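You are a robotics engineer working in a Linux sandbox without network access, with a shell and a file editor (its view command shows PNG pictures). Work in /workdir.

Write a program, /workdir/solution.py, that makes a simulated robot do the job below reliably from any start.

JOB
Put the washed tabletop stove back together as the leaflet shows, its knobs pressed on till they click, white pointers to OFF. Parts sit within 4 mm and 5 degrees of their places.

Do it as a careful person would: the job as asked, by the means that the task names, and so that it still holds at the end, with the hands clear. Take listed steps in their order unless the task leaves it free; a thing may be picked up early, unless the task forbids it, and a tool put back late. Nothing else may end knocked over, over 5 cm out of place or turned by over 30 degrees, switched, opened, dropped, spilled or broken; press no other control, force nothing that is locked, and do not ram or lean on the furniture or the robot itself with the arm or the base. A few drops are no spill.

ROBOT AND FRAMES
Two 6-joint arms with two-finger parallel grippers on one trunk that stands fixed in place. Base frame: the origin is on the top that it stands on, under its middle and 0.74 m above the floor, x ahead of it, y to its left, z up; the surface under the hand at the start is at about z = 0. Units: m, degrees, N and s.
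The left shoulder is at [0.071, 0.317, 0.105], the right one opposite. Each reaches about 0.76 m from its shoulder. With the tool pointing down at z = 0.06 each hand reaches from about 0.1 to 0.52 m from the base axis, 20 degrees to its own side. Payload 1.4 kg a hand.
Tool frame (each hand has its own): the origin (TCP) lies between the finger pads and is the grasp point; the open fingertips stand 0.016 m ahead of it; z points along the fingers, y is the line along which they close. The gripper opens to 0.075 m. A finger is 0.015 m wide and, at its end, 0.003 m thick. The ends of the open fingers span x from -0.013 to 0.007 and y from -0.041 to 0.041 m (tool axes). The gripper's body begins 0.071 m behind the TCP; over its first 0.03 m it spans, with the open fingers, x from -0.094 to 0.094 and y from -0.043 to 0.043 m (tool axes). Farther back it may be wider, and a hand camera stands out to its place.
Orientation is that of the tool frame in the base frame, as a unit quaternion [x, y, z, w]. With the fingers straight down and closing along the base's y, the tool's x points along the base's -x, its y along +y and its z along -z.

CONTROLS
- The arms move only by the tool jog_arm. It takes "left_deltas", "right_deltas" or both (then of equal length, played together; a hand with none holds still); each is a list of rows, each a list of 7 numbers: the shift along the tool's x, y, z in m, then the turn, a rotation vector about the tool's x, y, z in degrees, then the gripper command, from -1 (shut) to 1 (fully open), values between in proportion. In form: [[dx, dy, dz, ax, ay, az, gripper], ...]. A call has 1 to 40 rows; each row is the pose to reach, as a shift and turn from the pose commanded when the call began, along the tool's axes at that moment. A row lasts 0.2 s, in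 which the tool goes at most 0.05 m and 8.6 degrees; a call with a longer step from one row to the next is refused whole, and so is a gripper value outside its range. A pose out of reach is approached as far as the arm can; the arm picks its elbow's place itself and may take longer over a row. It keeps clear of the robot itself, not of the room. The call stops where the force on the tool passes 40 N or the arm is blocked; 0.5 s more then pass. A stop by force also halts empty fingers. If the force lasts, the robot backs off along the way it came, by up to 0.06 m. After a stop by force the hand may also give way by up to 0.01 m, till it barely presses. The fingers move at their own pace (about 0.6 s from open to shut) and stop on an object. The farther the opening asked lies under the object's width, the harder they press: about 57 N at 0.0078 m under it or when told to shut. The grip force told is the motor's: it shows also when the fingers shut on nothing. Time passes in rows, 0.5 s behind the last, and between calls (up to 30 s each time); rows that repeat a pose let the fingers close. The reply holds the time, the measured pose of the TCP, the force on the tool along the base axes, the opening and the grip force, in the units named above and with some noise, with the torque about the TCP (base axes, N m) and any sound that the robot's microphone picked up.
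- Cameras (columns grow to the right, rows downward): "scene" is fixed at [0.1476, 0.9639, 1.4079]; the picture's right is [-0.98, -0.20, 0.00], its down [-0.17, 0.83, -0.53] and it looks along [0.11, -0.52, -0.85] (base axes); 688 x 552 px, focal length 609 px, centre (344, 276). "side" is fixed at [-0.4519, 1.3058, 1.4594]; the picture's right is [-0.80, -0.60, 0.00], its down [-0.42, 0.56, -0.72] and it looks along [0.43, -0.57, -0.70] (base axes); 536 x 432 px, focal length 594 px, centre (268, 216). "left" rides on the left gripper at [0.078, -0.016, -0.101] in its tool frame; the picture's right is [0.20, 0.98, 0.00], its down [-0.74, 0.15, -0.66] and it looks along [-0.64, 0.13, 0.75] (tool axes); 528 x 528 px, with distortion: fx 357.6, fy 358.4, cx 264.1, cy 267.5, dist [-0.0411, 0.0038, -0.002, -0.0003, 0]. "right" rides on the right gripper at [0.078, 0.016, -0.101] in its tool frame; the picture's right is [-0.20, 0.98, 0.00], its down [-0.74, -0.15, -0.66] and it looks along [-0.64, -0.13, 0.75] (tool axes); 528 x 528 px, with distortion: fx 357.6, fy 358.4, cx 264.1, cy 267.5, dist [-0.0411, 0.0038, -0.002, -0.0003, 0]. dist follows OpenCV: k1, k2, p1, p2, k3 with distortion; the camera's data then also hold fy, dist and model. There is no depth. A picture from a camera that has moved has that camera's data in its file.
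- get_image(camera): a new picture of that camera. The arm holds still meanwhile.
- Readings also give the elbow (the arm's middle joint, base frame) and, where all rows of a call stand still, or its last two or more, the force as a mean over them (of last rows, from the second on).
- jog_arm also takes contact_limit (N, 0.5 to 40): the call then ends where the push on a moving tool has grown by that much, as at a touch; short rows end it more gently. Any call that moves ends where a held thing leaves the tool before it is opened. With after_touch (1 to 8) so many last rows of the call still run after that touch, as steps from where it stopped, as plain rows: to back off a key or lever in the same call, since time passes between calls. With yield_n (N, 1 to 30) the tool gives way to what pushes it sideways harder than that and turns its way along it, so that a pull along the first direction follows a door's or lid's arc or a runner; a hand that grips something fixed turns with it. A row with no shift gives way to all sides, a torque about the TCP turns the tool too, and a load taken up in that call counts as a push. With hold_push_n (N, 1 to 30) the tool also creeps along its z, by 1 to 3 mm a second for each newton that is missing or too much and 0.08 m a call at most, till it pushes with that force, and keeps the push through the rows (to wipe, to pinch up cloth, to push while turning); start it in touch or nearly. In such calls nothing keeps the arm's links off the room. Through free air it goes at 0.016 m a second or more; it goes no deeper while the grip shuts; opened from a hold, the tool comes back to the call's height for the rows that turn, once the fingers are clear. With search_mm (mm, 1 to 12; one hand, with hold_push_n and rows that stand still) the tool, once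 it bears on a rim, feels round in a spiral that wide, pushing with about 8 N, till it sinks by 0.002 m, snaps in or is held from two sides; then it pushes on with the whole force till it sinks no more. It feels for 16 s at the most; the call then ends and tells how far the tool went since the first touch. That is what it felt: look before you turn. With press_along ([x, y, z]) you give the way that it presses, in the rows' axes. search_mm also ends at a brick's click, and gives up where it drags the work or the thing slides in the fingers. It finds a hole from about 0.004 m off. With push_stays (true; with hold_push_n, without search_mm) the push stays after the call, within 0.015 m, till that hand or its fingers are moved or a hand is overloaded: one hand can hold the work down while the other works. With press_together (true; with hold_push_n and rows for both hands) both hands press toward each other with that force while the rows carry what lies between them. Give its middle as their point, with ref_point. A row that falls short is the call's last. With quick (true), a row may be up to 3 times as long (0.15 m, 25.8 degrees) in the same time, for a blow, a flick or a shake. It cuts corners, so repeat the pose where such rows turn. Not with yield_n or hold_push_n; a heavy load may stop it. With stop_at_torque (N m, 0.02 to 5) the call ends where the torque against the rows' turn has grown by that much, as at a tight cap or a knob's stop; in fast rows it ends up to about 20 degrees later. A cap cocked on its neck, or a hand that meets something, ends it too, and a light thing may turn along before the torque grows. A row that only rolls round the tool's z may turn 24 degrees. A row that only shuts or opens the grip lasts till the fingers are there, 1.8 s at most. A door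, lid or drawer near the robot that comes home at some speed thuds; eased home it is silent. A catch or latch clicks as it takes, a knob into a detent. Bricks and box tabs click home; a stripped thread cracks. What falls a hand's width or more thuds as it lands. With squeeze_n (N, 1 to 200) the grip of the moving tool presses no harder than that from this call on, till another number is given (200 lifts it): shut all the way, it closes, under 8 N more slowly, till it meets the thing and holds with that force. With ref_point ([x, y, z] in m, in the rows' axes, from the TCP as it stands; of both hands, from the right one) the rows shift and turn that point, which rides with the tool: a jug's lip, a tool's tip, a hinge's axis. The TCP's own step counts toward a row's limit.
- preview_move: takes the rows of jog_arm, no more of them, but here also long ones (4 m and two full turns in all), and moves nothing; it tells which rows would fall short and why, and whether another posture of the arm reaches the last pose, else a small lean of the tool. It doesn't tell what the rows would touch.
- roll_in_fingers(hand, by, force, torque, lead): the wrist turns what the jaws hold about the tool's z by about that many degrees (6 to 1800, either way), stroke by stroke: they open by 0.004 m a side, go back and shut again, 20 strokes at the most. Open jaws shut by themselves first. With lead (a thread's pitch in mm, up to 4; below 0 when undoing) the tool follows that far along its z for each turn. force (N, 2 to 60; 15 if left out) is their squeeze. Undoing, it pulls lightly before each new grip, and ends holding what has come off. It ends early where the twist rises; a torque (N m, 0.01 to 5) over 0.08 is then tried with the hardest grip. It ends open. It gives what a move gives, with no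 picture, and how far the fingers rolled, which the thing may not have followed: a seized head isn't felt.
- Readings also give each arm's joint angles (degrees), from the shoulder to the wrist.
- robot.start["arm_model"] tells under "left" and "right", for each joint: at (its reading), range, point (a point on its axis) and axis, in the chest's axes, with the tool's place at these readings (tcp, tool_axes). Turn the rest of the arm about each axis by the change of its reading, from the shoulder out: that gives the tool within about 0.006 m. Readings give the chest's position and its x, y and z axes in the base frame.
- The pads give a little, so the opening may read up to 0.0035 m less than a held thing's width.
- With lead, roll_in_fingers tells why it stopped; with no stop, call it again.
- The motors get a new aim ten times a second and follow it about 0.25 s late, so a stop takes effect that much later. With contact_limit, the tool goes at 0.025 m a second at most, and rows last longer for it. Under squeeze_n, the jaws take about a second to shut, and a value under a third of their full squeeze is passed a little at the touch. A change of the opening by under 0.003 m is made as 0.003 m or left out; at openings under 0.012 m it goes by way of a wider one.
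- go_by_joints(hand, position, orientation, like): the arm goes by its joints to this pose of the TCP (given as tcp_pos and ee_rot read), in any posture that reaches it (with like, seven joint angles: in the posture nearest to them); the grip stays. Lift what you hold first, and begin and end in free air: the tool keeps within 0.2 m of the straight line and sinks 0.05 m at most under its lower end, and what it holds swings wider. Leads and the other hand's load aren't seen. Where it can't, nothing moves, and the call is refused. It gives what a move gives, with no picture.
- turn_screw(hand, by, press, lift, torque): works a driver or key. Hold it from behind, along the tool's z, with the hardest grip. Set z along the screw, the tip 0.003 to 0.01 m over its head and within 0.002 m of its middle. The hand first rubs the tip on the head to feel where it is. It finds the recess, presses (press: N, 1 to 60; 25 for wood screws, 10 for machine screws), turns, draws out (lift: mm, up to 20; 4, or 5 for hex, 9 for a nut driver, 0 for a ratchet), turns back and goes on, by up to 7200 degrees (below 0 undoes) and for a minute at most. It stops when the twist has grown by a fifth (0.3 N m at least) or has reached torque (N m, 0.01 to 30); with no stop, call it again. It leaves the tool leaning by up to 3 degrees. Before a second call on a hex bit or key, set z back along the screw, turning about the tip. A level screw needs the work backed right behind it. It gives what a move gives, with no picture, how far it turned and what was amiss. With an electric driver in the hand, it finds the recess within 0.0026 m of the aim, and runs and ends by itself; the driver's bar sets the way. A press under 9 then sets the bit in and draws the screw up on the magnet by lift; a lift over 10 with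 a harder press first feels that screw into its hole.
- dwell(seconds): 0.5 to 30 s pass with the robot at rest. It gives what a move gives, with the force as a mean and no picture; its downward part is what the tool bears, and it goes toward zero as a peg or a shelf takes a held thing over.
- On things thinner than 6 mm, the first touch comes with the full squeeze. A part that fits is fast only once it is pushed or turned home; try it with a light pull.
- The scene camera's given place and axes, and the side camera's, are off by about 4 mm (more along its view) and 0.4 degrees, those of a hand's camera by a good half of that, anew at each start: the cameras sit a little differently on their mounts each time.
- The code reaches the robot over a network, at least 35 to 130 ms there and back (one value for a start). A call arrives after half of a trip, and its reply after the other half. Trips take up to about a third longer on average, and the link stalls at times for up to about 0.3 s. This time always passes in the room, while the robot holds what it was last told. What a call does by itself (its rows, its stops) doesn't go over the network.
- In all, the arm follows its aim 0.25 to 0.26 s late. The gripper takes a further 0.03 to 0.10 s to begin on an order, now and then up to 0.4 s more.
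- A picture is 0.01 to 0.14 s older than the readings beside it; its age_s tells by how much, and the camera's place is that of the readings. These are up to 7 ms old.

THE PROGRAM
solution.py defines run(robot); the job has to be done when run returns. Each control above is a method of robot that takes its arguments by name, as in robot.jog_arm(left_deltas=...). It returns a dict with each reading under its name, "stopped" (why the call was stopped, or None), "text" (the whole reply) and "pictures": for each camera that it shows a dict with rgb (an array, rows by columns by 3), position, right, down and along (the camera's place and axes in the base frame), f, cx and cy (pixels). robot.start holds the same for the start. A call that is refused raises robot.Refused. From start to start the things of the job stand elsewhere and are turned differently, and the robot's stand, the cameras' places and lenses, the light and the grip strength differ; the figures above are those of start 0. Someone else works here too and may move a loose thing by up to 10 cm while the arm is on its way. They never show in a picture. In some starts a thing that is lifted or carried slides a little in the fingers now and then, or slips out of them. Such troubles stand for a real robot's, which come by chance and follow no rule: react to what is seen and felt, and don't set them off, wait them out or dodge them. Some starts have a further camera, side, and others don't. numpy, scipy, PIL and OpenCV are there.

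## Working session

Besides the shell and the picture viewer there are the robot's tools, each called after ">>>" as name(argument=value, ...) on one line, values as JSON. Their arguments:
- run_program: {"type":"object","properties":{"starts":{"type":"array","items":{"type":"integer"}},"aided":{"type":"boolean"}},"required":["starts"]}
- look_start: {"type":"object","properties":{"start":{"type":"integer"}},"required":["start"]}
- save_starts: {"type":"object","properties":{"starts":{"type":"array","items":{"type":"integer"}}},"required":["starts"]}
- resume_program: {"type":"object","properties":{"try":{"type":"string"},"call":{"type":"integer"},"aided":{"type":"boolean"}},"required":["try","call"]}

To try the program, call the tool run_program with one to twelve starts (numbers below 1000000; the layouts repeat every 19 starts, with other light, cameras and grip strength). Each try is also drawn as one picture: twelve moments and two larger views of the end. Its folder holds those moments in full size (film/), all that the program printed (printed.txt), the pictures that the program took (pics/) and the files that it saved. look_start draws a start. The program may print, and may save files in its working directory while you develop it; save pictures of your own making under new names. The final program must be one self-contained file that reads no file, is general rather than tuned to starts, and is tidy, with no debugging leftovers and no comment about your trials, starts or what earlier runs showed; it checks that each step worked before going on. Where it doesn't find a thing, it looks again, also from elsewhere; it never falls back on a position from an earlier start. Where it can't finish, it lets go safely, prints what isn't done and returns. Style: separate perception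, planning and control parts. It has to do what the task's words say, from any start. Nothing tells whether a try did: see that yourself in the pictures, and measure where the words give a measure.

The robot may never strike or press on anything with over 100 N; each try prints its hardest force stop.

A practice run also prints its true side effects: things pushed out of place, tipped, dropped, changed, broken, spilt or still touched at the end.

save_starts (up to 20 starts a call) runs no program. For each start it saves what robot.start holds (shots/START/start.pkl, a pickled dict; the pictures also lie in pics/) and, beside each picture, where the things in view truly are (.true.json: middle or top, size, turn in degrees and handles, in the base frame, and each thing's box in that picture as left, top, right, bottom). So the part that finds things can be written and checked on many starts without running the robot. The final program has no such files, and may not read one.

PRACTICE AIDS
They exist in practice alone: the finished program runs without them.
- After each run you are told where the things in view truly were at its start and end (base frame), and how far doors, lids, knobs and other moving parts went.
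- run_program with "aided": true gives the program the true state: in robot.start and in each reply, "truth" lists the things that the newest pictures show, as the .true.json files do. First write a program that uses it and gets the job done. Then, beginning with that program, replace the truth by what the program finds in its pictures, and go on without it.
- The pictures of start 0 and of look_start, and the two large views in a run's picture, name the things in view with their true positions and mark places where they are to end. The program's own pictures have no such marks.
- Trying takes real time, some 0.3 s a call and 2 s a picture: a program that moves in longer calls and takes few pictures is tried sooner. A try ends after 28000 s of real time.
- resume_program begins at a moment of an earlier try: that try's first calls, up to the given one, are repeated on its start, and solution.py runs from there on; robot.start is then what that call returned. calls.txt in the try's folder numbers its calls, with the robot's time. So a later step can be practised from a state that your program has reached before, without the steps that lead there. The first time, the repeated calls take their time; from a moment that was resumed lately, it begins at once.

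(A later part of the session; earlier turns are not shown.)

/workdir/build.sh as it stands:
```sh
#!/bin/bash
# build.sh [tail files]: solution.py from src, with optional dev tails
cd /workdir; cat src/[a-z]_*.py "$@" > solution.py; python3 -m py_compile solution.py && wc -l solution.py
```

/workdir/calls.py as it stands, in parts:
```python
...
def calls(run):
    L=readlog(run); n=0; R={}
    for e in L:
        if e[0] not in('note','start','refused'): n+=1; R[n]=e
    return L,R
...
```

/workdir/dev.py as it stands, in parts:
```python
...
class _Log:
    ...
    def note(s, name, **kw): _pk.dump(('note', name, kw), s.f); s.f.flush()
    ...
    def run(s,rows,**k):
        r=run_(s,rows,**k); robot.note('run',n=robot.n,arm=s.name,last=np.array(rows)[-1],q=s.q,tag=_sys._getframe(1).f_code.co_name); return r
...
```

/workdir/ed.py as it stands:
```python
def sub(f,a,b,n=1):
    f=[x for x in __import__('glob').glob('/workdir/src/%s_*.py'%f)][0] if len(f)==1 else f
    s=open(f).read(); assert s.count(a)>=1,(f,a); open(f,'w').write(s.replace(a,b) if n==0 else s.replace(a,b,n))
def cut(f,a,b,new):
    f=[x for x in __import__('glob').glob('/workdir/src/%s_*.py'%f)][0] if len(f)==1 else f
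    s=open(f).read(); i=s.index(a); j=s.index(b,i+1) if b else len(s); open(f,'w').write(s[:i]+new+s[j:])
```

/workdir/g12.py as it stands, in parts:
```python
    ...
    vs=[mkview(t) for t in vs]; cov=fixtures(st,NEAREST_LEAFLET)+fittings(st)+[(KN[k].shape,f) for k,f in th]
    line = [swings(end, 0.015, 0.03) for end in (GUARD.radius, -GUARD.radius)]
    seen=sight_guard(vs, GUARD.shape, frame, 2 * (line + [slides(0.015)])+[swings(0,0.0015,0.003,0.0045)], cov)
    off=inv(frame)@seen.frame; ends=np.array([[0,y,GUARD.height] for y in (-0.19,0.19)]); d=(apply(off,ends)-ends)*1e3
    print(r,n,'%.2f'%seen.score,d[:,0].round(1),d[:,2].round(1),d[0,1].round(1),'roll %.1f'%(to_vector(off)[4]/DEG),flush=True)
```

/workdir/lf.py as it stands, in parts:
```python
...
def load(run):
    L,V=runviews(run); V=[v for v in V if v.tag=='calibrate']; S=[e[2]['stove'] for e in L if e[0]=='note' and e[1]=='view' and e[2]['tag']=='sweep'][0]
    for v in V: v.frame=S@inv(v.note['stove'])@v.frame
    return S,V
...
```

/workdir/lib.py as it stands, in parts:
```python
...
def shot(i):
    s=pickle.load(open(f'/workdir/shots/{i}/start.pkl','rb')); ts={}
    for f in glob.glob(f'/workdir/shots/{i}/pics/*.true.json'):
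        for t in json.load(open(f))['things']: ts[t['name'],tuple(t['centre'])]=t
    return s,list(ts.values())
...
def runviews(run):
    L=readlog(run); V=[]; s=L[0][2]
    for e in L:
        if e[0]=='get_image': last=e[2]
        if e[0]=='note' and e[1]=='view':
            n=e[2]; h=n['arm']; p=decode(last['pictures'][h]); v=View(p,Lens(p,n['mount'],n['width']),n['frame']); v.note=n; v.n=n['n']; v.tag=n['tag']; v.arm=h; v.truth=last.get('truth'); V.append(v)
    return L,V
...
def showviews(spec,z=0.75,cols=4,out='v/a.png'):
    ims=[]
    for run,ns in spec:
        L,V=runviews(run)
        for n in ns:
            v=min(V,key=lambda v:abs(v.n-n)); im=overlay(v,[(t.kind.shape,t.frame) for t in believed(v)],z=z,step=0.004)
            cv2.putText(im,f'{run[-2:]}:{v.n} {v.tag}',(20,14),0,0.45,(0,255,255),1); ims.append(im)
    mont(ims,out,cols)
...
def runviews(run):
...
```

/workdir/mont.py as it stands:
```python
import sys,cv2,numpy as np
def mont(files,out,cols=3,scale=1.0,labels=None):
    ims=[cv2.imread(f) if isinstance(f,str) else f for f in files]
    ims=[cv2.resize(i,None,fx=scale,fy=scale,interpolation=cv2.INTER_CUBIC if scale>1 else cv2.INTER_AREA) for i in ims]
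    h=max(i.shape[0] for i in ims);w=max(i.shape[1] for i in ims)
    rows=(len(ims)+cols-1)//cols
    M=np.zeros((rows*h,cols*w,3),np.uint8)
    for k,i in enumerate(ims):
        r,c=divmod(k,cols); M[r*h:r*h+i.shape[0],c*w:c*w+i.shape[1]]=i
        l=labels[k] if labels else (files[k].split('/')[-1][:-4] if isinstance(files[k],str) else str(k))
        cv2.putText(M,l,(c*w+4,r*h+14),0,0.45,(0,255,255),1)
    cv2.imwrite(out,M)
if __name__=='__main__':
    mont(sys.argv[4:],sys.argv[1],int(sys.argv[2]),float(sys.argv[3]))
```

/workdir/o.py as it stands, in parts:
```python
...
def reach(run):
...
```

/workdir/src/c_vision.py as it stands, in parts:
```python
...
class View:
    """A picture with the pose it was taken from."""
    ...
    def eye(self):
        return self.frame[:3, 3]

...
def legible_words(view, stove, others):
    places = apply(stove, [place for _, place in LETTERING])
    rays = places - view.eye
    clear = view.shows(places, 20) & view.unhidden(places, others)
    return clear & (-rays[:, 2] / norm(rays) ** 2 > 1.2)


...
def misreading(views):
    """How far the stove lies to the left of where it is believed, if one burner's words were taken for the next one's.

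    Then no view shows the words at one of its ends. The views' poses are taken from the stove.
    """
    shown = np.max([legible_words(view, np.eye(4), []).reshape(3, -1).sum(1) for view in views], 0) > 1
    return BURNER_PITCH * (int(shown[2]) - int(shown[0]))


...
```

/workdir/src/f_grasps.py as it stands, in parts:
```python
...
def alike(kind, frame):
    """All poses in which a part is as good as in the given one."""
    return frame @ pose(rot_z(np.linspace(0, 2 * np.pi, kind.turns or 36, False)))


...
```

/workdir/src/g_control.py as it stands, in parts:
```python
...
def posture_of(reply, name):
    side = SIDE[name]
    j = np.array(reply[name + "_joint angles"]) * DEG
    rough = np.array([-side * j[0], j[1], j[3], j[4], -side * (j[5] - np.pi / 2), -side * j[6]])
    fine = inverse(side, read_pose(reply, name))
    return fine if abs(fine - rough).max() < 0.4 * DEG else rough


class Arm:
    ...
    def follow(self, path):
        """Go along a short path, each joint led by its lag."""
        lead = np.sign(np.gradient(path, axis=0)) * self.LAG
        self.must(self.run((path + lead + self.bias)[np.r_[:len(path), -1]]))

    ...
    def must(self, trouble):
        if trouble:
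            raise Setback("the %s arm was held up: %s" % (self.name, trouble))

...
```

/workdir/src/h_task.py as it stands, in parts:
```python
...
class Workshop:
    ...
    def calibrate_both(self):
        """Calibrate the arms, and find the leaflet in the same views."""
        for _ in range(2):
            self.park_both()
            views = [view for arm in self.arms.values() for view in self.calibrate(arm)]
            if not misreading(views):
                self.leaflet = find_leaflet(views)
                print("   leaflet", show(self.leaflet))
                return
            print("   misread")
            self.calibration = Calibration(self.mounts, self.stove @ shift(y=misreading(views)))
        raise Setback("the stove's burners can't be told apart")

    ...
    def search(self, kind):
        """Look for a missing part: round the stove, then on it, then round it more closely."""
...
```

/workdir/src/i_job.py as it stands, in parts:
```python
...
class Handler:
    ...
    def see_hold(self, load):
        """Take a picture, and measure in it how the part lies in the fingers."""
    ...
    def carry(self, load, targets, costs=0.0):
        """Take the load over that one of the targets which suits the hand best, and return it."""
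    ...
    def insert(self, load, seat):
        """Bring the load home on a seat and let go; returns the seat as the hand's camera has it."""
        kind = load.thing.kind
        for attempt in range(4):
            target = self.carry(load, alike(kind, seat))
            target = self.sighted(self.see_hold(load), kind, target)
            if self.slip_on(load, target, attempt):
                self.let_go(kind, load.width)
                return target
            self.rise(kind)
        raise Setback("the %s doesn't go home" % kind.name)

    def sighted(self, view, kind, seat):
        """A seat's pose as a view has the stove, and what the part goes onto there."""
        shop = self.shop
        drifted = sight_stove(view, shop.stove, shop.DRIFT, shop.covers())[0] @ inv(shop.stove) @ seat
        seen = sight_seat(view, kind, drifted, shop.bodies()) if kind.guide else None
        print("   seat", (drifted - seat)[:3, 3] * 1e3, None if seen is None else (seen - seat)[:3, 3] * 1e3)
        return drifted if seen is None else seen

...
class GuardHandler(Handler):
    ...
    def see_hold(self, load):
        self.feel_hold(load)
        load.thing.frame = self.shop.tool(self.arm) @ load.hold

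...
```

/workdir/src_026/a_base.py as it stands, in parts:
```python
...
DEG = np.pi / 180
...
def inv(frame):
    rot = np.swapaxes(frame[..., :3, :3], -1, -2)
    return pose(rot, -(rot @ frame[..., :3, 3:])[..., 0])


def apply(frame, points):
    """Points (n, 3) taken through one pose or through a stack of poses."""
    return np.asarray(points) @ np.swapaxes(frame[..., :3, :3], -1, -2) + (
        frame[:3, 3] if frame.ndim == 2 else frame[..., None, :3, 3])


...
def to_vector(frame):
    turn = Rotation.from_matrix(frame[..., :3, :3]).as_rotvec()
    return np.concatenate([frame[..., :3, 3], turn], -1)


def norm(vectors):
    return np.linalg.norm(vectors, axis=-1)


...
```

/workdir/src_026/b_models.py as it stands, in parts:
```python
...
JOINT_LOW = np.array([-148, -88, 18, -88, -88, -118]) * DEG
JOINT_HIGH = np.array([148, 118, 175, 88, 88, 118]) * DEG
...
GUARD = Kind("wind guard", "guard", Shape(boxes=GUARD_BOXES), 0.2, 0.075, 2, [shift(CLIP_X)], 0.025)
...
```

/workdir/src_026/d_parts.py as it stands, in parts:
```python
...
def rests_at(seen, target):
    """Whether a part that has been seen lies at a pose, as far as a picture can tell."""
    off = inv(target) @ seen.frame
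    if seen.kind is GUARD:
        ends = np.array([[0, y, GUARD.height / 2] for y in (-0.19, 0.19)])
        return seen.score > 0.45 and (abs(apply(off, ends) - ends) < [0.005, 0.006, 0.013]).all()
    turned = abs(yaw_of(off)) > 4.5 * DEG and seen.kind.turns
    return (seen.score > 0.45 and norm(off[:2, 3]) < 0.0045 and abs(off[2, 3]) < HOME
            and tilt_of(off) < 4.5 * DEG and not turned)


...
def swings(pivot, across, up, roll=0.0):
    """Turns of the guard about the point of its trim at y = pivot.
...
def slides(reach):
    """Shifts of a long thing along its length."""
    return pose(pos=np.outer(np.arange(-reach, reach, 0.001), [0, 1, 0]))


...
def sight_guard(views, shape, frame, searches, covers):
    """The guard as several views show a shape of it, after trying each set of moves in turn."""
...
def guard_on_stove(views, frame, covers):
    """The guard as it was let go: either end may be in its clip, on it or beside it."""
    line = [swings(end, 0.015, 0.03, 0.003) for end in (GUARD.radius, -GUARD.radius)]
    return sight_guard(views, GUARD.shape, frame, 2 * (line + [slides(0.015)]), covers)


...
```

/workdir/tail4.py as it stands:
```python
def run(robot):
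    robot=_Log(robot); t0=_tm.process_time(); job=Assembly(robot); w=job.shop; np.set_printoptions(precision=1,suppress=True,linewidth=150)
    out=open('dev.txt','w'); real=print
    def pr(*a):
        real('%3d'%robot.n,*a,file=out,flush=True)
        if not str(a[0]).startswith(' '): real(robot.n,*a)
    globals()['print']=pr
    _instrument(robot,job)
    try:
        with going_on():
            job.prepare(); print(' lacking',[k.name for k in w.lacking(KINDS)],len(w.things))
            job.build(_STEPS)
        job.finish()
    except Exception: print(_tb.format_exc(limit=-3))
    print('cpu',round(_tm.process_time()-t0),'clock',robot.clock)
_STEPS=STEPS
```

```bash
cd /workdir; cat > e1.py <<'E'
from ed import *
sub('d','''        ends = np.array([[0, y, GUARD.height / 2] for y in (-0.19, 0.19)])
        return seen.score > 0.45 and (abs(apply(off, ends) - ends) < [0.005, 0.006, 0.013]).all()''',
'''        ends = np.array([[0, y, GUARD.height] for y in (-0.19, 0.19)])
        moved = apply(off, ends) - ends
        return seen.score > 0.45 and (abs(moved) < [0.0065, 0.006, 0.012]).all() and np.ptp(moved[:, 0]) < 0.0045''')
sub('d','''    line = [swings(end, 0.015, 0.03, 0.003) for end in (GUARD.radius, -GUARD.radius)]
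    return sight_guard(views, GUARD.shape, frame, 2 * (line + [slides(0.015)]), covers)''',
'''    line = [swings(end, 0.015, 0.03) for end in (GUARD.radius, -GUARD.radius)]
    searches = 2 * (line + [slides(0.015)]) + [swings(0, 0.0015, 0.003, 0.0045)]
    return sight_guard(views, GUARD.shape, frame, searches, covers)''')
sub('c','''    shown = np.max([legible_words(view, np.eye(4), []).reshape(3, -1).sum(1) for view in views], 0) > 1
''','''    shown = np.sum([legible_words(view, np.eye(4), []).reshape(3, -1).sum(1) > 1 for view in views], 0) > 1
''')
sub('c','Then no view shows the words','Then the views lack the words')
E
python3 e1.py; cat > t.py <<'E'
from lib import *
for r in ('026_start312','027_start312'):
    L,V=runviews(r); prev=0
    for v in V:
        if v.tag=='calibrate' and abs(v.note['stove']-prev).max()>0:
            u=View({'rgb':v.rgb},v.lens,inv(v.note['stove'])@v.frame); print(v.n,legible_words(u,np.eye(4),[]).reshape(3,-1).sum(1),end=' ')
        prev=v.note['stove']
    print()
E
python3 t.py; grep -v brush runs/027_start319/dev.txt | cut -c1-150; sed -n '/^1[01][0-9] .*both/,/^135/p' runs/027_start319/dev.txt | cut -c1-120|tail -24; for s in 317 314 304 315 309; do grep both runs/027_start$s/dev.txt | cut -c1-150; done
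```

```text
6 [0 3 3] 10 [1 3 2] 14 [0 3 3] 16 [0 3 3] 18 [0 3 3] 26 [0 3 3] 28 [0 3 3] 30 [0 3 3] 32 [1 3 3] 41 [0 2 3] 45 [0 3 3] 47 [0 3 3] 49 [3 3 1] 57 [0 3 3] 59 [0 2 2] 63 [0 3 2] 
6 [0 3 3] 10 [1 3 2] 14 [0 3 3] 16 [0 3 3] 18 [0 3 3] 26 [0 3 3] 28 [0 3 3] 30 [0 3 3] 32 [1 3 3] 41 [0 2 3] 45 [0 3 3] 47 [0 3 3] 49 [3 3 1] 57 [0 3 3] 59 [0 2 2] 63 [0 3 2] 
 37    leaflet [169.4  -6.  -53.    1.5  30.   -5.6]
 62  lacking [] 17
 71    guard 0.65 [ 1.6  3.3 -0.9 -0.  -0.   0.2]
 73    under 0.75 [-2.1 -0.1 -0.2  0.  -0.  -0.6]
 73  > wind guard 0 right final cost 4.9 lean 30 
 79    reach [ 0.9  0.6 -0.5]
 81    width 0.007
 88    both 0.65 [-0.  -0.2  1.9  0.   0.5  0.2] [ 3.3 -2.1 -4.4 52.8 51.3]
113    both 0.78 [ 0.7 -0.8 -0.9  0.5 -0.1 -0.3] [ 1.  -0.2 -5.  15.5 37.1]
135    both 0.8 [-0.8 -5.6 -1.3 -6.3 -0.7 -0. ] [ 1.4  2.8 -0.2 -2.6 27.4]
135 Setback: the guard's second end missed its clip
143    both 0.71 [-0.2 -0.7  0.2 -0.5  0.1 -0.2] [-0.3 -0.3  0.9 52.5 54.9]
162    both 0.73 [ 1.4 -5.3 -4.3 -3.2 -0.6  0.1] [-0.1  2.5 -8.9  0.1 45.2]
183    both 0.55 [-0.1 -0.8 -0.5 -1.7 -0.3 -0. ] [-0.5 -0.5  1.7  1.   0.8]
198    guard 0.78 [-0.2  1.  -1.5 -0.1  1.7  0.1]
198    inspect
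207    guard 0.8 [-5.8  1.2 -2.2  0.1  6.7  0.1]
208 Not put on: drip bowl, drip bowl, drip bowl, large flame ring, small flame ring, medium flame ring, large flame cover, small flame cover, medium f
208 cpu 51 clock 438.6
113    both 0.78 [ 0.7 -0.8 -0.9  0.5 -0.1 -0.3] [ 1.  -0.2 -5.  15.5 37.1]
114    brush [ 0.   3.3  4.5 10.  38. ] [-0.2  2.7  1.3  8.4 38. ] [0.08, -0.01, 0.1]
115    brush [ 0.  -3.3  4.5 10.  36.5] [ 0.2 -4.6  1.   6.4 35.5] [-0.1, 0.07, 0.06]
116    brush [ 0.   3.3  4.5 10.  35. ] [ 2.6  1.4 -0.2  8.8 37.2] [-0.11, -0.01, -0.04]
117    brush [ 0.  -3.3  4.5 10.  33.5] [-0.  -3.7  1.6 10.2 34.8] [-0.13, -0.01, 0.05]
118    brush [ 0.   3.3  4.5 10.  32. ] [ 1.2  3.2  0.2 12.7 34.3] [-0.01, -0.03, -0.11]
119    brush [ 0.  -3.3  4.5 10.  30.5] [-1.  -3.8  1.6  7.8 29.3] [-0.09, 0.07, 0.08]
120    brush [ 0.   3.3  4.5 10.  29. ] [ 1.1  3.3 -0.1  7.8 28.3] [-0.06, -0.06, -0.05]
121    brush [ 0.  -3.3  4.5 10.  27.5] [-0.5 -3.6  1.8  9.7 26.7] [-0.1, 0.02, 0.03]
122    brush [ 0.   3.3  4.5 10.  26. ] [ 0.9  3.2  0.1  8.  24.9] [-0.14, -0.02, -0.08]
123    brush [ 0.  -3.3  4.5 10.  24.5] [ 0.1 -1.6  2.7  7.7 23. ] [-0.09, -0.01, 0.11]
124    brush [ 0.   3.3  4.5 10.  23. ] [ 1.2  5.3  0.9  7.6 22.4] [-0.14, 0.01, -0.11]
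125    brush [ 0.  -3.3  4.5 10.  21.5] [-0.8 -2.8  2.4 10.9 21.6] [-0.12, -0.01, 0.09]
126    brush [ 0.   3.3  4.5 10.  20. ] [ 1.5  4.   1.3  9.9 18.8] [-0.22, 0.02, -0.11]
127    brush [ 0.  -3.3  4.5 10.  18.5] [-0.2 -3.3  4.  12.2 18.3] [-0.11, 0.05, 0.03]
128    brush [ 0.   3.3  4.5 10.  17. ] [ 1.   4.1  0.9 11.3 16.1] [-0.19, 0.0, -0.13]
135    both 0.8 [-0.8 -5.6 -1.3 -6.3 -0.7 -0. ] [ 1.4  2.8 -0.2 -2.6 27.4]
 96    both 0.75 [-0.   2.4  1.1 -0.2 -0.5 -0. ] [ 1.5 -3.1  0.  50.4 51. ]
120    both 0.75 [-0.3 -1.2 -3.   0.2  0.2 -0.1] [-0.4 -1.  -6.4  2.3 31.9]
143    both 0.69 [-2.7  0.5  0.4 -0.7  1.7 -0.1] [-2.2 -2.2  0.6 -1.7  0.7]
 94    both 0.51 [  1.4 -15.1 -17.4  -7.5   0.3  -0.5] [  3.8  -7.2 -26.5   7.   63.3]
120    both 0.54 [-4.6 -2.  -3.1 -1.3  4.9 -0.9] [-2.6 -6.2 -5.8  9.5 45.4]
144    both 0.56 [ 3.8 -4.2 -8.9 -2.2 -0.9 -0.5] [ 1.2 -0.7 -2.   2.3  7.6]
 86    both 0.67 [ 0.8 -1.   0.8 -0.9 -0.4  0.4] [ 3.8  1.  -2.7 50.5 53.7]
111    both 0.8 [ 0.5 -3.4 -1.8 -1.1  0.2 -0.5] [ 0.7 -2.2 -9.8  4.8 43.1]
133    both 0.74 [-1.1 -1.7 -2.3 -2.  -0.6 -0.1] [-0.7 -0.4  0.8  0.3  2.4]
 90    both 0.82 [ 0.1 -1.3 -0.3 -0.2  0.6  0.2] [ 3.1  1.9 -4.1 55.3 52.6]
115    both 0.81 [ 1.6  0.6  1.1  1.  -0.7 -0.4] [ 0.8 -2.4 -1.2 10.3 33.8]
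138    both 0.82 [-0.2 -3.7 -2.4 -2.5  0.1 -0.1] [ 0.5  0.1  0.6 -1.7  3.8]
 85    both 0.61 [ 1.3 -2.6  1.3  0.3 -1.   0.5] [-1.4  0.  -4.3 50.5 46.6]
109    both 0.64 [-0.1  2.5 -2.1  2.1  0.1 -0.3] [-0.3 -2.3 -2.   9.7 27.1]
131    both 0.55 [-0.5 -0.5 -0.6 -0.7  0.2  0.3] [ 0.2  0.7  0.7 -1.3 -0.7]
```

```bash
cd /workdir; awk '$1>=150 && $1<=200' runs/026_start310/dev.txt | cut -c1-170; echo; grep -B7 -A3 Setback runs/026_start306/dev.txt | cut -c1-140; cat calls.py
```

```text
151    under 0.1 [-1.1 -0.5  0.1 -0.5 -0.1  0. ]
151 Setback: the drip bowl isn't under the hand
159    under 0.7 [-0.6  1.2  0.2  0.2 -0.2  0.2]
159  > drip bowl 2 right final cost 2.0 lean 7 
163    reach [-0.3 -0.4 -0.3]
165    width 0.004
167    hold 0.63 [ 5.2 -2.1 -5.7 -2.1 -5.4  0.3]
169    hold 0.73 [ 1.   1.5  2.6  4.9 -9.6 -0.1]
169    seat [-0.8  1.8  0.3] None
171 Setback: the right arm was held up: out of reach
172 Setback: the right arm was held up: out of reach
173 Setback: the right arm was held up: out of reach
174 Setback: the right arm was held up: out of reach
175 Setback: the right arm was held up: out of reach
177 Setback: the right arm was held up: out of reach
183    under 0.73 [-1.3  0.8 -0.3  0.5  0.3  0.1]
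183  > drip bowl 2 right final cost 2.1 lean 11 
187    reach [-0.1  0.1 -0.5]
189    width 0.0035
191    hold 0.64 [-0.8  0.3  0.5 -0.   0.5  0. ]
193    hold 0.61 [-1.1 -0.  -0.1  0.9  0.8  0.1]
193    seat [-0.7  0.2 -0.1] None

 37    leaflet [163.9 -11.2 -53.    1.4  30.   -5.4]
 70  lacking [] 17
 74 Setback: the drip bowl isn't where it was
 79    under 0.57 [-1.5 -1.1  0.  -1.5 -0.1  0.2]
 79  > drip bowl 0 right final cost 3.6 lean 24 
 83    reach [-0.8 -0.6 -2.1]
--
229    down [ 0.7 -0.3  0.6  0.  -0.3  0. ]
229    down [ 0.7 -0.3  0.6  0.  -0.3  0. ]
233    rests 0.9 [-0.6  1.2  0.8  0.2  1.1  0. ]
237    under 0.89 [ 0.3 -2.5  0.2  0.6  0.1 -0. ]
237  > large flame ring 0 left final cost 0.2 lean 0 
241    reach [-0.1 -0.6  0.8]
243    width 0.0
245 Setback: the fingers missed the large flame ring
251    under 0.86 [ 0.5 -0.3  0.5  0.3 -0.9  0. ]
251  > large flame ring 0 left final cost 0.4 lean 8 
259    reach [ 0.9 -0.5  1.2]
--
504    both 0.64 [ 0.8  1.8 -0.6  0.3 -0.4  0.3] [  -0.   194.2   10.    -1.4 -205.    34.1]
527    both 0.54 [-2.8  0.5 -3.4  0.3  2.3  0.4] [  -2.4  202.4   -2.1    0.4 -197.6   -5. ]
540    guard 0.69 [-3.9  0.4 -1.4 -0.   2.8  0.1]
544    under 0.62 [ 0.  -0.1 -0.3  0.6 -0.8 -0.6]
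544  > knob 2 left stop cost 2.6 lean 8 
552    reach [ 0.7 -0.2  2.4]
554    width 0.0307
556 Setback: the fingers missed the knob
563    under 0.6 [-1.5 -0.8 -0.5  0.3 -0.5 -0.4]
563  > knob 2 left stop cost 4.3 lean 0 
569    reach [-0.7  0.5  0.6]
571    width 0.0307
573 Setback: the fingers missed the knob
580    under 0.81 [ 0.5  1.1 -0.7 -0.4 -0.3  0.8]
580  > knob 2 left stop cost 4.4 lean 0 
590    reach [-1.8  0.4 -0.2]
--
702    reach [-0.4 -0.2 -0.5]
704    width 0.0294
706    hold 0.82 [ 2.9 -1.2 -0.2  1.8 -0.3 -0.2]
708    hold 0.82 [ 0.  -0.5 -0.3  0.2 -0.3  0.3]
715    rests 0.79 [ 0.1 -5.7  1.3 -0.5 -0.8 -2.8]
717    rests 0.86 [ 1.2 -5.9  1.5 -0.3 -0.2 -2.6]
719    rests 0.81 [ 1.7 -7.1  2.3 -0.2 -1.1 -2.3]
719 Setback: the knob doesn't rest as it should
725    under 0.84 [ 0.  -0.2  0.2 -0.6 -0.7 -0.8]
725  > knob 0 left final cost 0.2 lean 0 
729    reach [ 0.7  0.1 -0.5]
from lib import *
def calls(run):
    L=readlog(run); n=0; R={}
    for e in L:
        if e[0] not in('note','start','refused'): n+=1; R[n]=e
    return L,R
if __name__=='__main__':
  L,R=calls(sys.argv[1])
  for k in range(int(sys.argv[2]),int(sys.argv[3])+1):
    name,kw,r=R[k]
    if name=='get_image': print(k,'img',kw); continue
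    h='left' if 'left_deltas' in kw or kw.get('hand')=='left' else 'right'
    print(k,name,h,len(kw.get(h+'_deltas',[])),np.array(r[h+'_tcp_pos'])*1e3,(posture_of(r,h)/DEG).round(1),r[h+'_ft_force'],r[h+'_gripper_width'],r.get('heard'),(r['stopped'] or '')[:60])
```

```bash
cd /workdir; awk '$1>=120 && $1<=152' runs/026_start310/dev.txt | cut -c1-170; python3 calls.py 026_start310 166 178; python3 - <<'E'
from calls import *
L,R=calls('026_start310'); print(R[171][2]['text'][:900]); print(JOINT_LOW/DEG,JOINT_HIGH/DEG)
showviews([('026_start310',[151,167,169,181])],z=0.62)
E
python3 calls.py 026_start306 239 245;  python3 calls.py 026_start306 552 556; grep -n '"knob"' -B3 -A3 src/b_models.py
```

```text
128    reach [ 0.1 -0.7 -0.5]
130    width 0.0035
132    hold 0.63 [ 2.5 -0.2  1.6 -0.6 -0.7 -0. ]
134    hold 0.69 [-1.6  0.6  0.1 -0.   0.7  0.1]
134    seat [-1.3  0.6 -0.5] None
143    down [ 0.1  0.6  0.7 -0.1 -0.1 -0.3]
143    down [ 0.1  0.6  0.7 -0.1 -0.1 -0.3]
147    rests 0.74 [ 0.8 -0.4 -2.   0.6 -0.5 -0.6]
151    under 0.1 [-1.1 -0.5  0.1 -0.5 -0.1  0. ]
151 Setback: the drip bowl isn't under the hand
166 jog_arm right 9 [ 117.5 -429.6   54.2] [-60.2 -24.4 138.9  63.6  -7.2 -54. ] [-1.8, 1.3, -14.1] 0.0045 None 
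167 img {'camera': 'right'}
168 jog_arm right 24 [ 274.  -112.   119.5] [31.7 13.6 92.5 78.3 -7.6 36. ] [-2.4, -2.1, -3.0] 0.004 None 
169 img {'camera': 'right'}
170 jog_arm right 12 [ 281.8 -105.8   97.8] [ 30.   24.5  86.2  83.  -11.5  34. ] [0.1, -0.8, 0.8] 0.004 None 
171 jog_arm right 5 [ 284.  -109.5  113.4] [ 29.3  24.6  82.7  87.  -11.3  33.4] [-0.8, -0.2, -3.3] 0.004 None 
172 jog_arm right 3 [ 283.3 -110.4  114.8] [ 29.2  24.4  82.8  87.2 -11.3  33.4] [-0.5, 0.6, -2.5] 0.004 None 
173 jog_arm right 3 [ 283.  -110.4  117.1] [ 29.3  23.9  82.7  87.3 -11.3  33.2] [1.0, 1.1, -2.4] 0.004 None 
174 jog_arm right 3 [ 283.3 -111.1  118.3] [ 29.1  23.8  82.6  87.4 -11.3  33.1] [2.0, 1.7, -2.1] 0.004 None 
175 jog_arm right 3 [ 282.8 -111.9  121.6] [ 29.   23.   82.8  87.5 -11.4  33.1] [5.2, 2.5, 0.7] 0.004 None 
176 jog_arm right 4 [ 282.6 -112.2  123.7] [ 29.   22.5  82.8  87.5 -11.4  33.1] [2.5, 2.0, -0.6] 0.024 None 
177 jog_arm right 3 [ 282.2 -112.5  125.2] [ 29.   22.2  82.8  87.5 -11.4  32.6] [-0.6, -0.8, -2.0] 0.024 None 
178 jog_arm right 4 [ 282.4 -112.8  125.4] [ 28.9  22.2  82.8  87.6 -11.4  32.7] [1.9, 1.2, 0.3] 0.075 None 
clock: 423.9
left_tcp_pos: [0.1225, 0.5396, 0.2018]
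left_ee_rot: [-0.604, 0.785, 0.086, 0.109]
left_ft_force: [0.3, -0.3, -0.5]
left_wrist_torque: [0.03, 0.02, 0.0]
left_gripper_width: 0.075
left_grip_force: 0.0
left_joint angles: [-75.2, -7.9, 0.0, 93.6, 78.3, 90.2, -0.1]
left_elbow: [0.056, 0.2839, 0.3671]
right_tcp_pos: [0.284, -0.1095, 0.1134]
right_ee_rot: [0.048, 0.986, 0.019, -0.157]
right_ft_force: [-0.8, -0.2, -3.3]
right_wrist_torque: [0.01, -0.07, -0.01]
right_gripper_width: 0.004
right_grip_force: 50.1
right_joint angles: [29.3, 24.6, 0.0, 82.8, 87.0, 78.6, 33.5]
right_elbow: [0.173, -0.237, 0.345]
right hand out of reach, approached as far as the arm can: row 5 (row 5: joint 4 at its end (1 is at the shoulder); short by 0.012 m and 2.0 degrees)
right joints allow a turn about the tool's z of: [80.0, -20.0]
chest position: [-0.0, -0.0003, 0.105]
chest axes: [[1.0, 0.0, 0.0], 
[-148.  -88.   18.  -88.  -88. -118.] [148. 118. 175.  88.  88. 118.]
239 jog_arm left 11 [450. 315.  48.] [ 1.7 35.6 75.  67.  -1.1  0.1] [-0.8, 0.2, 1.6] 0.0746 None 
240 jog_arm left 5 [447.5 327.8  77.1] [ 3.1 35.3 68.9 74.  -2.1  1.3] [1.0, -1.1, -1.5] 0.0746 None 
241 jog_arm left 16 [449.5 314.5  29.5] [ 1.7 36.8 77.3 64.2 -1.   0.1] [1.1, 0.3, 1.5] 0.0746 None 
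242 jog_arm left 14 [449.  313.   27.8] [ 1.7 37.  77.4 64.1 -0.6  0.1] [0.3, 0.8, 1.1] 0.0505 None 
243 jog_arm left 4 [448.9 312.9  27.7] [ 1.7 37.  77.5 64.1 -0.6 -0.1] [-0.7, 0.6, 0.7] 0.0 None 
244 jog_arm left 4 [448.9 312.9  27.6] [ 1.7 37.1 77.3 64.2 -0.6 -0.1] [-0.5, -0.1, 0.9] 0.0749 None 
245 jog_arm left 9 [447.2 314.9  63.2] [ 2.  36.9 69.7 73.2 -0.6  0. ] [0.4, -0.4, -1.8] 0.0749 None 
552 jog_arm left 17 [199.7 525.7  36.5] [ 60.5   1.4 122.7  48.7  -7.8 -49.2] [1.0, -0.2, 1.7] 0.0323 None 
553 jog_arm left 12 [199.7 525.6  36.3] [ 60.4   1.5 122.6  48.8  -7.8 -49.1] [0.2, -1.0, 2.1] 0.0307 None 
554 jog_arm left 4 [199.7 525.6  36.3] [ 60.4   1.5 122.6  48.8  -7.8 -49.1] [0.7, 0.1, 2.0] 0.0307 None 
555 jog_arm left 4 [199.8 525.4  36. ] [ 60.4   1.6 122.6  48.8  -7.9 -49.2] [0.4, -0.1, 0.4] 0.0327 None 
556 jog_arm left 9 [200.5 523.7  73.7] [ 60.1  -0.6 115.9  58.1  -7.9 -49.3] [-0.4, 1.0, -3.1] 0.0327 None 
236-GUARD = Kind("wind guard", "guard", Shape(boxes=GUARD_BOXES), 0.2, 0.075, 2, [shift(CLIP_X)], 0.025)
237-TRIM = Shape(boxes=GUARD_BOXES[1:])
238-POINTER = (0, 1.9, 13.8, -1.7, 1.7, 25, 25.5)
239:KNOB = Kind("knob", "knob", Shape([(0, 16.1, 0, 8.9)], [(0, -14.6, 14.6, -5.4, 5.4, 8.9, 25), POINTER]),
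240-            0.016, 0.026, 1, burner_seats(0.003, STEM_X), 0.0095, (STEM, shift(z=-0.003)))
241-HOME = 0.003    # a part that stops higher than this over its seat has caught on something
242-STEPS = [[BOWL], RINGS, COVERS, [SUPPORT], [GUARD], [KNOB]]
```

View /workdir/v/a.png

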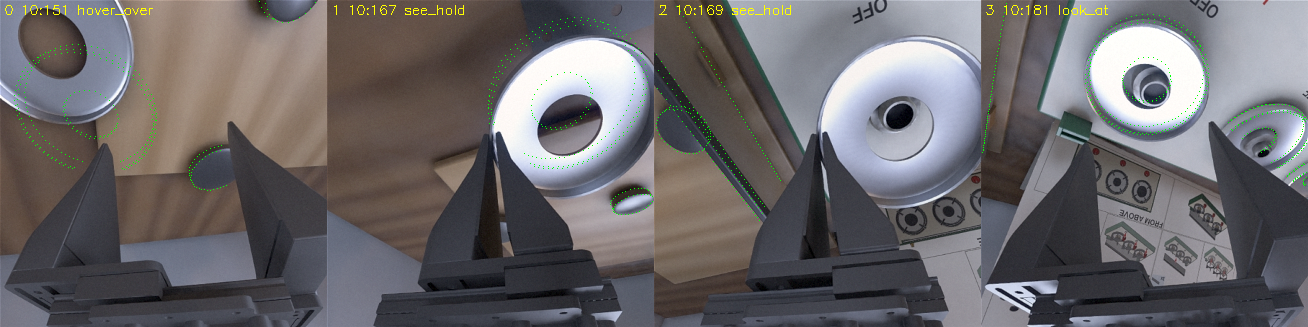

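```bash
cd /workdir; cat > t.py <<'E'
from calls import *
import re,collections
s,_=shot(0); print([j['range'] for j in s['arm_model']['left']['joints']] if 'joints' in s['arm_model']['left'] else s['arm_model']['left'])
lo,hi=np.full(6,999.),np.full(6,-999.); C=collections.Counter()
for r in sorted(glob.glob('runs/02[04-7]*_start*')):
    if '312' in r: continue
    L,R=calls(r[5:])
    runs={e[2]['n']:e[2] for e in L if e[0]=='note' and e[1]=='run'}
    for n,(name,kw,rep) in R.items():
        if name!='jog_arm': continue
        h='left' if 'left_deltas' in kw else 'right'; q=posture_of(rep,h)/DEG; lo=np.minimum(lo,q); hi=np.maximum(hi,q)
        m=re.search(r'out of reach[^\n]*',rep['text'])
        if m: print(r[5:],n,m.group(0)[47:150],runs[n]['tag'] if n in runs else '',(runs[n]['last']/DEG).round(1) if n in runs else '')
print(lo,hi)
E
python3 t.py | cut -c1-220; grep -n "JOINT_LOW\|JOINT_HIGH" src/*.py
```

```text
{'at': [-55.98, 23.3, 0.0, 80.3, 75.71, 90.46, -55.68], 'range': [[-148.0, 173.0], [-88.0, 118.0], [0.0, 0.0], [2.0, 175.0], [-88.0, 88.0], [2.0, 178.0], [-118.0, 118.0]], 'point': [[0.06, 0.3, -0.0409], [0.0712, 0.3166,
020_start133 369  row 1 (row 1: the arm can't take that pose from this posture; short by 0.0 m and 4.0 degrees)  
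020_start133 637  row 1 (row 1: the arm can't take that pose from this posture; short by 0.0 m and 3.0 degrees)  
020_start136 624  row 1 (row 1: the arm can't take that pose from this posture; short by 0.0 m and 3.0 degrees)  
020_start136 840  row 19 (row 19: the arm would meet the robot's body; short by 0.004 m and 7.0 degrees) travel [-63.5 -29.3 142.1  74.6 -11.7  64.4]
020_start136 844  row 6 (row 6: the arm would meet the robot's body; short by 0.003 m and 3.0 degrees) travel [-20.4 -33.7 140.2  73.4  -8.4 -71.8]
020_start136 848  row 24 (row 24: the arm would meet the robot's body; short by 0.009 m and 1.0 degrees) travel [-63.8 -29.3 142.2  74.5 -11.7  64.5]
020_start136 852  row 6 (row 6: the arm would meet the robot's body; short by 0.004 m and 4.0 degrees) travel [-31.7 -35.2 140.3  75.2 -16.7 -83.1]
020_start139 580  row 6 (row 6: the arm would meet the robot's body; short by 0.005 m and 0.0 degrees) travel [ 56.8 -26.5 136.8  69.7  -6.6 -45.4]
020_start139 611  row 8 (row 8: the arm would meet the robot's body; short by 0.003 m and 1.0 degrees) travel [ 57.2 -26.6 136.8  69.7  -6.6 -44.7]
020_start139 624  row 6 (row 6: the arm would meet the robot's body; short by 0.008 m and 4.0 degrees) travel [-19.5 -16.  119.   83.2   0.2 -20.6]
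020_start139 625  row 2 (row 2: the arm would meet the robot's body; short by 0.008 m and 1.0 degrees) follow [ 58.2 -30.3 127.7  88.6  -1.  -37.1]
020_start139 626  row 2 (row 2: the arm would meet the robot's body; short by 0.008 m and 1.0 degrees) follow [ 58.3 -30.3 127.6  88.6  -1.  -37. ]
020_start139 627  row 2 (row 2: the arm would meet the robot's body; short by 0.008 m and 1.0 degrees) follow [ 58.3 -30.3 127.6  88.7  -1.  -37. ]
020_start139 628  row 2 (row 2: the arm would meet the robot's body; short by 0.008 m and 1.0 degrees) follow [ 58.2 -30.2 127.5  88.6  -1.  -36.6]
020_start139 630  row 4 (row 4: joint 4 at its end (1 is at the shoulder); short by 0.007 m and 0.0 degrees) follow [ 58.4 -30.3 127.5  88.8  -0.9 -36.4]
020_start139 632  row 6 (row 6: the arm would meet the robot's body; short by 0.012 m and 3.0 degrees) travel [ 53.8 -37.4 135.6  79.6  -6.7 -35.7]
020_start139 634  row 1 (row 1: the arm would meet the robot's body; short by 0.003 m and 1.0 degrees) travel [ 53.8 -37.4 135.6  79.6  -6.7 -35.7]
020_start139 635  row 1 (row 1: the arm would meet the robot's body; short by 0.004 m and 1.0 degrees) travel [ 53.8 -37.4 135.6  79.6  -6.7 -35.7]
020_start139 636  row 1 (row 1: the arm would meet the robot's body; short by 0.003 m and 1.0 degrees) travel [ 53.8 -37.4 135.6  79.6  -6.7 -35.7]
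020_start139 637  row 1 (row 1: the arm would meet the robot's body; short by 0.003 m and 1.0 degrees) travel [ 53.8 -37.4 135.6  79.6  -6.7 -35.7]
020_start139 638  row 1 (row 1: the arm would meet the robot's body; short by 0.004 m and 1.0 degrees) travel [ 53.8 -37.4 135.6  79.6  -6.7 -35.7]
020_start139 639  row 1 (row 1: the arm would meet the robot's body; short by 0.003 m and 1.0 degrees) travel [ 53.8 -37.4 135.6  79.6  -6.7 -35.7]
020_start139 640  row 1 (row 1: the arm would meet the robot's body; short by 0.003 m and 1.0 degrees) travel [ 53.8 -37.4 135.6  79.6  -6.7 -35.7]
020_start139 641  row 1 (row 1: the arm would meet the robot's body; short by 0.003 m and 1.0 degrees) travel [ 53.8 -37.4 135.6  79.6  -6.7 -35.7]
020_start139 642  row 1 (row 1: the arm would meet the robot's body; short by 0.003 m and 1.0 degrees) travel [ 53.8 -37.4 135.6  79.6  -6.7 -35.7]
020_start144 560  row 1 (row 1: the arm can't take that pose from this posture; short by 0.0 m and 3.0 degrees)  
020_start147 569  row 4 (row 4: the arm would meet the robot's body; short by 0.006 m and 0.0 degrees) rehearse [ 46.5 -19.9 143.4  68.7  -1.6 -14.2]
020_start147 574  row 5 (row 5: the arm would meet the robot's body; short by 0.003 m and 5.0 degrees) travel [ 75.7 -10.2 136.8  81.1   9.6 -17.2]
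020_start147 581  row 4 (row 4: the arm would meet the robot's body; short by 0.006 m and 0.0 degrees) rehearse [ 46.6 -19.7 143.3  68.7  -1.6 -13.7]
020_start147 586  row 5 (row 5: the arm would meet the robot's body; short by 0.005 m and 8.0 degrees) travel [ 60.  -14.2 134.4  82.5  -0.4 -35.3]
020_start147 593  row 4 (row 4: the arm would meet the robot's body; short by 0.006 m and 0.0 degrees) rehearse [ 46.6 -19.7 143.3  68.6  -1.5 -13.5]
020_start147 598  row 5 (row 5: the arm would meet the robot's body; short by 0.004 m and 7.0 degrees) travel [ 75.5 -10.3 136.7  81.1   9.6 -17.2]
020_start147 605  row 6 (row 6: the arm would meet the robot's body; short by 0.003 m and 0.0 degrees) rehearse [ 19.5 -19.8 144.6  69.4 -16.6 -30.6]
020_start147 610  row 5 (row 5: the arm would meet the robot's body; short by 0.003 m and 6.0 degrees) travel [ 60.2 -14.1 134.4  82.5  -0.3 -35.5]
020_start147 617  row 7 (row 7: the arm would meet the robot's body; short by 0.008 m and 0.0 degrees) rehearse [  8.7 -14.5 144.7  69.7 -20.6 -29.9]
020_start147 625  row 4 (row 4: the arm would meet the robot's body; short by 0.007 m and 1.0 degrees) rehearse [ 50.2  -7.7 140.2  70.1   1.  -10.3]
020_start147 630  row 5 (row 5: the arm would meet the robot's body; short by 0.003 m and 4.0 degrees) travel [ 75.6 -10.2 136.8  81.1   9.6 -17.3]
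020_start148 680  row 1 (row 1: the arm can't take that pose from this posture; short by 0.0 m and 5.0 degrees)  
025_start204 164  row 14 (row 14: the arm would meet the robot's body; short by 0.003 m and 0.0 degrees) pick [ 33.1  -8.7 141.3  68.4   3.9  35.7]
025_start204 165  row 1 (row 1: the arm would meet the robot's body; short by 0.003 m and 1.0 degrees) follow [ 32.3 -12.7 134.4  79.2   3.6  35.2]
025_start204 194  row 6 (row 6: the arm would meet the robot's body; short by 0.005 m and 0.0 degrees) follow [ 30.6 -10.3 132.6  81.8   2.4  33.4]
025_start204 207  row 14 (row 14: the arm would meet the robot's body; short by 0.003 m and 0.0 degrees) pick [ 31.4  -4.1 139.7  69.1   2.5  33.5]
025_start204 208  row 7 (row 7: the arm would meet the robot's body; short by 0.006 m and 0.0 degrees) follow [ 30.6 -10.3 130.8  83.5   2.5  32.7]
025_start204 220  row 18 (row 18: the arm would meet the robot's body; short by 0.008 m and 0.0 degrees) travel [ 35.3 -17.3 137.3  76.3   5.9  36.4]
025_start223 236  row 14 (row 14: the arm would meet the robot's body; short by 0.004 m and 0.0 degrees) pick [ 30.8  -8.8 141.5  68.3   2.5  34.5]
025_start223 237  row 1 (row 1: the arm would meet the robot's body; short by 0.004 m and 1.0 degrees) follow [ 29.9 -14.1 132.6  82.2   2.   34. ]
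025_start223 250  row 15 (row 15: the arm would meet the robot's body; short by 0.003 m and 0.0 degrees) pick [ 32.5  -8.7 141.5  68.4   3.6  35.4]
025_start223 251  row 1 (row 1: the arm would meet the robot's body; short by 0.004 m and 1.0 degrees) follow [ 32.1 -11.7 136.2  77.3   2.9  35.9]
025_start223 254  row 4 (row 4: the arm would meet the robot's body; short by 0.011 m and 8.0 degrees) travel [ 67.5 -17.  125.3  83.7   3.5 -14.2]
025_start223 264  row 15 (row 15: the arm would meet the robot's body; short by 0.004 m and 0.0 degrees) pick [ 32.2  -8.8 141.7  68.1   3.6  35.4]
025_start223 265  row 1 (row 1: the arm would meet the robot's body; short by 0.003 m and 1.0 degrees) follow [ 31.9 -12.1 136.3  77.    3.2  35.9]
025_start223 268  row 4 (row 4: the arm would meet the robot's body; short by 0.011 m and 8.0 degrees) travel [ 67.4 -17.  125.3  83.6   3.5 -14.2]
025_start223 278  row 14 (row 14: the arm would meet the robot's body; short by 0.004 m and 0.0 degrees) pick [ 31.4  -8.4 141.4  68.5   3.1  35. ]
025_start223 279  row 1 (row 1: the arm would meet the robot's body; short by 0.004 m and 1.0 degrees) follow [ 30.7 -12.3 134.6  79.5   2.6  34.6]
025_start223 287  row 18 (row 18: the arm would meet the robot's body; short by 0.005 m and 0.0 degrees) travel [ 34.5 -17.  137.3  76.7   5.3  35.7]
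025_start223 297  row 22 (row 22: the arm would meet the robot's body; short by 0.005 m and 1.0 degrees) travel [ 36.9 -14.8 137.1  76.5   6.5  38.2]
025_start223 309  row 7 (row 7: the arm would meet the robot's body; short by 0.003 m and 0.0 degrees) follow [ 30.5  -9.5 131.4  82.7   2.6  33.7]
025_start223 324  row 15 (row 15: the arm would meet the robot's body; short by 0.004 m and 0.0 degrees) pick [ 32.2  -8.9 141.8  68.3   3.8  35.4]
025_start223 325  row 1 (row 1: the arm would meet the robot's body; short by 0.004 m and 1.0 degrees) follow [ 31.9 -12.8 135.7  78.4   3.4  36. ]
025_start223 328  row 4 (row 4: the arm would meet the robot's body; short by 0.011 m and 8.0 degrees) travel [ 67.6 -17.  125.4  83.6   3.5 -14.2]
025_start223 338  row 14 (row 14: the arm would meet the robot's body; short by 0.006 m and 0.0 degrees) pick [ 32.6  -9.  141.8  68.2   3.7  35.1]
025_start223 339  row 1 (row 1: the arm would meet the robot's body; short by 0.003 m and 1.0 degrees) follow [ 31.9 -14.2 132.8  82.4   3.1  34.7]
025_start223 353  row 8 (row 8: the arm would meet the robot's body; short by 0.004 m and 0.0 degrees) follow [ 28.7  -8.9 131.3  82.5   1.5  32.9]
025_start223 365  row 18 (row 18: the arm would meet the robot's body; short by 0.007 m and 0.0 degrees) travel [ 35.  -17.  137.3  76.6   5.6  35.8]
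025_start223 371  row 21 (row 21: the arm would meet the robot's body; short by 0.003 m and 3.0 degrees) travel [ 36.5  -8.3 134.8  79.6   7.3  45.8]
025_start223 377  row 15 (row 15: the arm would meet the robot's body; short by 0.004 m and 3.0 degrees) travel [ 36.1  -9.6 135.   79.5   7.2  44.9]
025_start223 390  row 15 (row 15: the arm would meet the robot's body; short by 0.004 m and 0.0 degrees) pick [ 32.   -8.  141.3  68.5   3.5  35.2]
025_start223 391  row 1 (row 1: the arm would meet the robot's body; short by 0.004 m and 1.0 degrees) follow [ 31.5 -12.1 135.   78.9   3.   35.2]
025_start223 399  row 18 (row 18: the arm would meet the robot's body; short by 0.006 m and 0.0 degrees) travel [ 34.7 -16.8 137.4  76.4   5.4  36.2]
025_start223 409  row 15 (row 15: the arm would meet the robot's body; short by 0.003 m and 3.0 degrees) travel [ 35.   -9.5 134.8  79.6   7.   44.3]
025_start223 420  row 15 (row 15: the arm would meet the robot's body; short by 0.003 m and 0.0 degrees) pick [ 30.7  -3.5 139.7  69.2   2.5  33.2]
025_start223 421  row 1 (row 1: the arm would meet the robot's body; short by 0.004 m and 1.0 degrees) follow [ 29.9  -9.1 131.   83.1   2.2  32.5]
025_start223 429  row 18 (row 18: the arm would meet the robot's body; short by 0.006 m and 0.0 degrees) travel [ 34.1 -16.6 137.3  76.6   5.1  35.7]
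025_start242 222  row 4 (row 4: the arm would meet the robot's body; short by 0.004 m and 0.0 degrees) follow [ 31.  -12.4 135.3  78.4   2.1  35.3]
025_start242 235  row 15 (row 15: the arm would meet the robot's body; short by 0.005 m and 0.0 degrees) pick [ 31.9  -8.6 141.3  68.4   3.2  35.2]
025_start242 236  row 1 (row 1: the arm would meet the robot's body; short by 0.004 m and 1.0 degrees) follow [ 31.3 -12.7 135.1  78.6   2.4  35.5]
025_start242 249  row 15 (row 15: the arm would meet the robot's body; short by 0.003 m and 0.0 degrees) pick [ 32.1  -8.  141.   68.5   3.5  35.2]
025_start242 250  row 1 (row 1: the arm would meet the robot's body; short by 0.004 m and 1.0 degrees) follow [ 31.5 -13.4 131.8  82.6   3.   35.5]
025_start242 264  row 6 (row 6: the arm would meet the robot's body; short by 0.005 m and 0.0 degrees) follow [ 31.4 -13.1 132.2  82.4   2.8  35.7]
025_start242 272  row 18 (row 18: the arm would meet the robot's body; short by 0.005 m and 0.0 degrees) travel [ 34.6 -17.1 137.4  76.1   5.1  35.8]
026_start305 409  row 1 (row 1: the arm can't take that pose from this posture; short by 0.0 m and 4.0 degrees)  
026_start310 171  row 5 (row 5: joint 4 at its end (1 is at the shoulder); short by 0.012 m and 2.0 degrees) rehearse [ 28.7  23.   79.9  90.1 -10.9  32.3]
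026_start310 172  row 1 (row 1: joint 4 at its end (1 is at the shoulder); short by 0.005 m and 0.0 degrees) follow [ 29.1  24.2  80.5  89.6 -11.4  33.1]
026_start310 173  row 1 (row 1: joint 4 at its end (1 is at the shoulder); short by 0.006 m and 0.0 degrees) follow [ 29.   23.9  80.5  89.8 -11.4  33. ]
026_start310 174  row 1 (row 1: joint 4 at its end (1 is at the shoulder); short by 0.004 m and 0.0 degrees) follow [ 29.1  23.5  80.4  89.9 -11.4  32.8]
026_start310 175  row 1 (row 1: joint 4 at its end (1 is at the shoulder); short by 0.006 m and 0.0 degrees) follow [ 29.   23.3  80.3  90.  -11.4  32.7]
026_start310 177  row 1 (row 1: joint 4 at its end (1 is at the shoulder); short by 0.007 m and 0.0 degrees) follow [ 28.8  22.1  80.5  90.1 -11.5  32.7]
027_start319 184  row 1 (row 1: the arm can't take that pose from this posture; short by 0.0 m and 3.0 degrees)  
[-119.38  -48.91   19.25  -11.03  -41.05 -114.71] [114.14  63.14 154.38  88.62  58.25 115.99]
src/b_models.py:6:JOINT_LOW = np.array([-148, -88, 18, -88, -88, -118]) * DEG
src/b_models.py:7:JOINT_HIGH = np.array([148, 118, 175, 88, 88, 118]) * DEG
src/b_models.py:73:    room = np.minimum(q - JOINT_LOW, JOINT_HIGH - q).min(-1)
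src/e_motion.py:124:        path[:, 3] += np.clip(JOINT_HIGH[3] - 2 * DEG - path[:, 3], -90, rise)
src/g_control.py:73:        for target in forward(self.side, np.clip(postures, JOINT_LOW - DEG, JOINT_HIGH + DEG)):
```

```bash
cd /workdir; cat > e1.py <<'E'
from ed import *
sub('g','np.clip(postures, JOINT_LOW - DEG, JOINT_HIGH + DEG)','np.clip(postures, JOINT_LOW, JOINT_HIGH)')
sub('g','''        """Go along a short path, each joint led by its lag."""
        lead = np.sign(np.gradient(path, axis=0)) * self.LAG
        self.must(self.run((path + lead + self.bias)[np.r_[:len(path), -1]]))''','''        """Go along a short path as far as the arm reaches, each joint led by its lag."""
        lead = np.sign(np.gradient(path, axis=0)) * self.LAG
        trouble = self.run((path + lead + self.bias)[np.r_[:len(path), -1]])
        self.must(trouble != "out of reach" and trouble)''')
sub('i','''        for attempt in range(4):
            target = self.carry(load, alike(kind, seat))
            target = self.sighted(self.see_hold(load), kind, target)
            if self.slip_on''','''        for attempt in range(4):
            target = self.sighted(self.bring(load, seat), kind, self.nearest(load, seat))
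            if self.slip_on''') if 0 else None
sub('i','''            target = self.carry(load, alike(kind, seat))
            target = self.sighted(self.see_hold(load), kind, target)
''','''            for _ in range(2):
                target, hold = self.carry(load, alike(kind, seat)), load.hold
                view = self.see_hold(load)
                if norm(to_vector(inv(hold) @ load.hold)[3:]) < 5 * DEG:    # else it has turned in the fingers
                    break
            target = self.sighted(view, kind, target)
''')
E
python3 e1.py; grep -n "follow(" src/*.py; ./build.sh dev.py tail4.py; python3 -c "print([(s,s%19) for s in (331,384,387,389,392,396,397,398,400,402,404,412)])"
```

```text
src/g_control.py:117:    def follow(self, path):
src/h_task.py:110:            arm.follow(np.vstack([arm.q, path]))
2845 solution.py
[(331, 8), (384, 4), (387, 7), (389, 9), (392, 12), (396, 16), (397, 17), (398, 18), (400, 1), (402, 3), (404, 5), (412, 13)]
```

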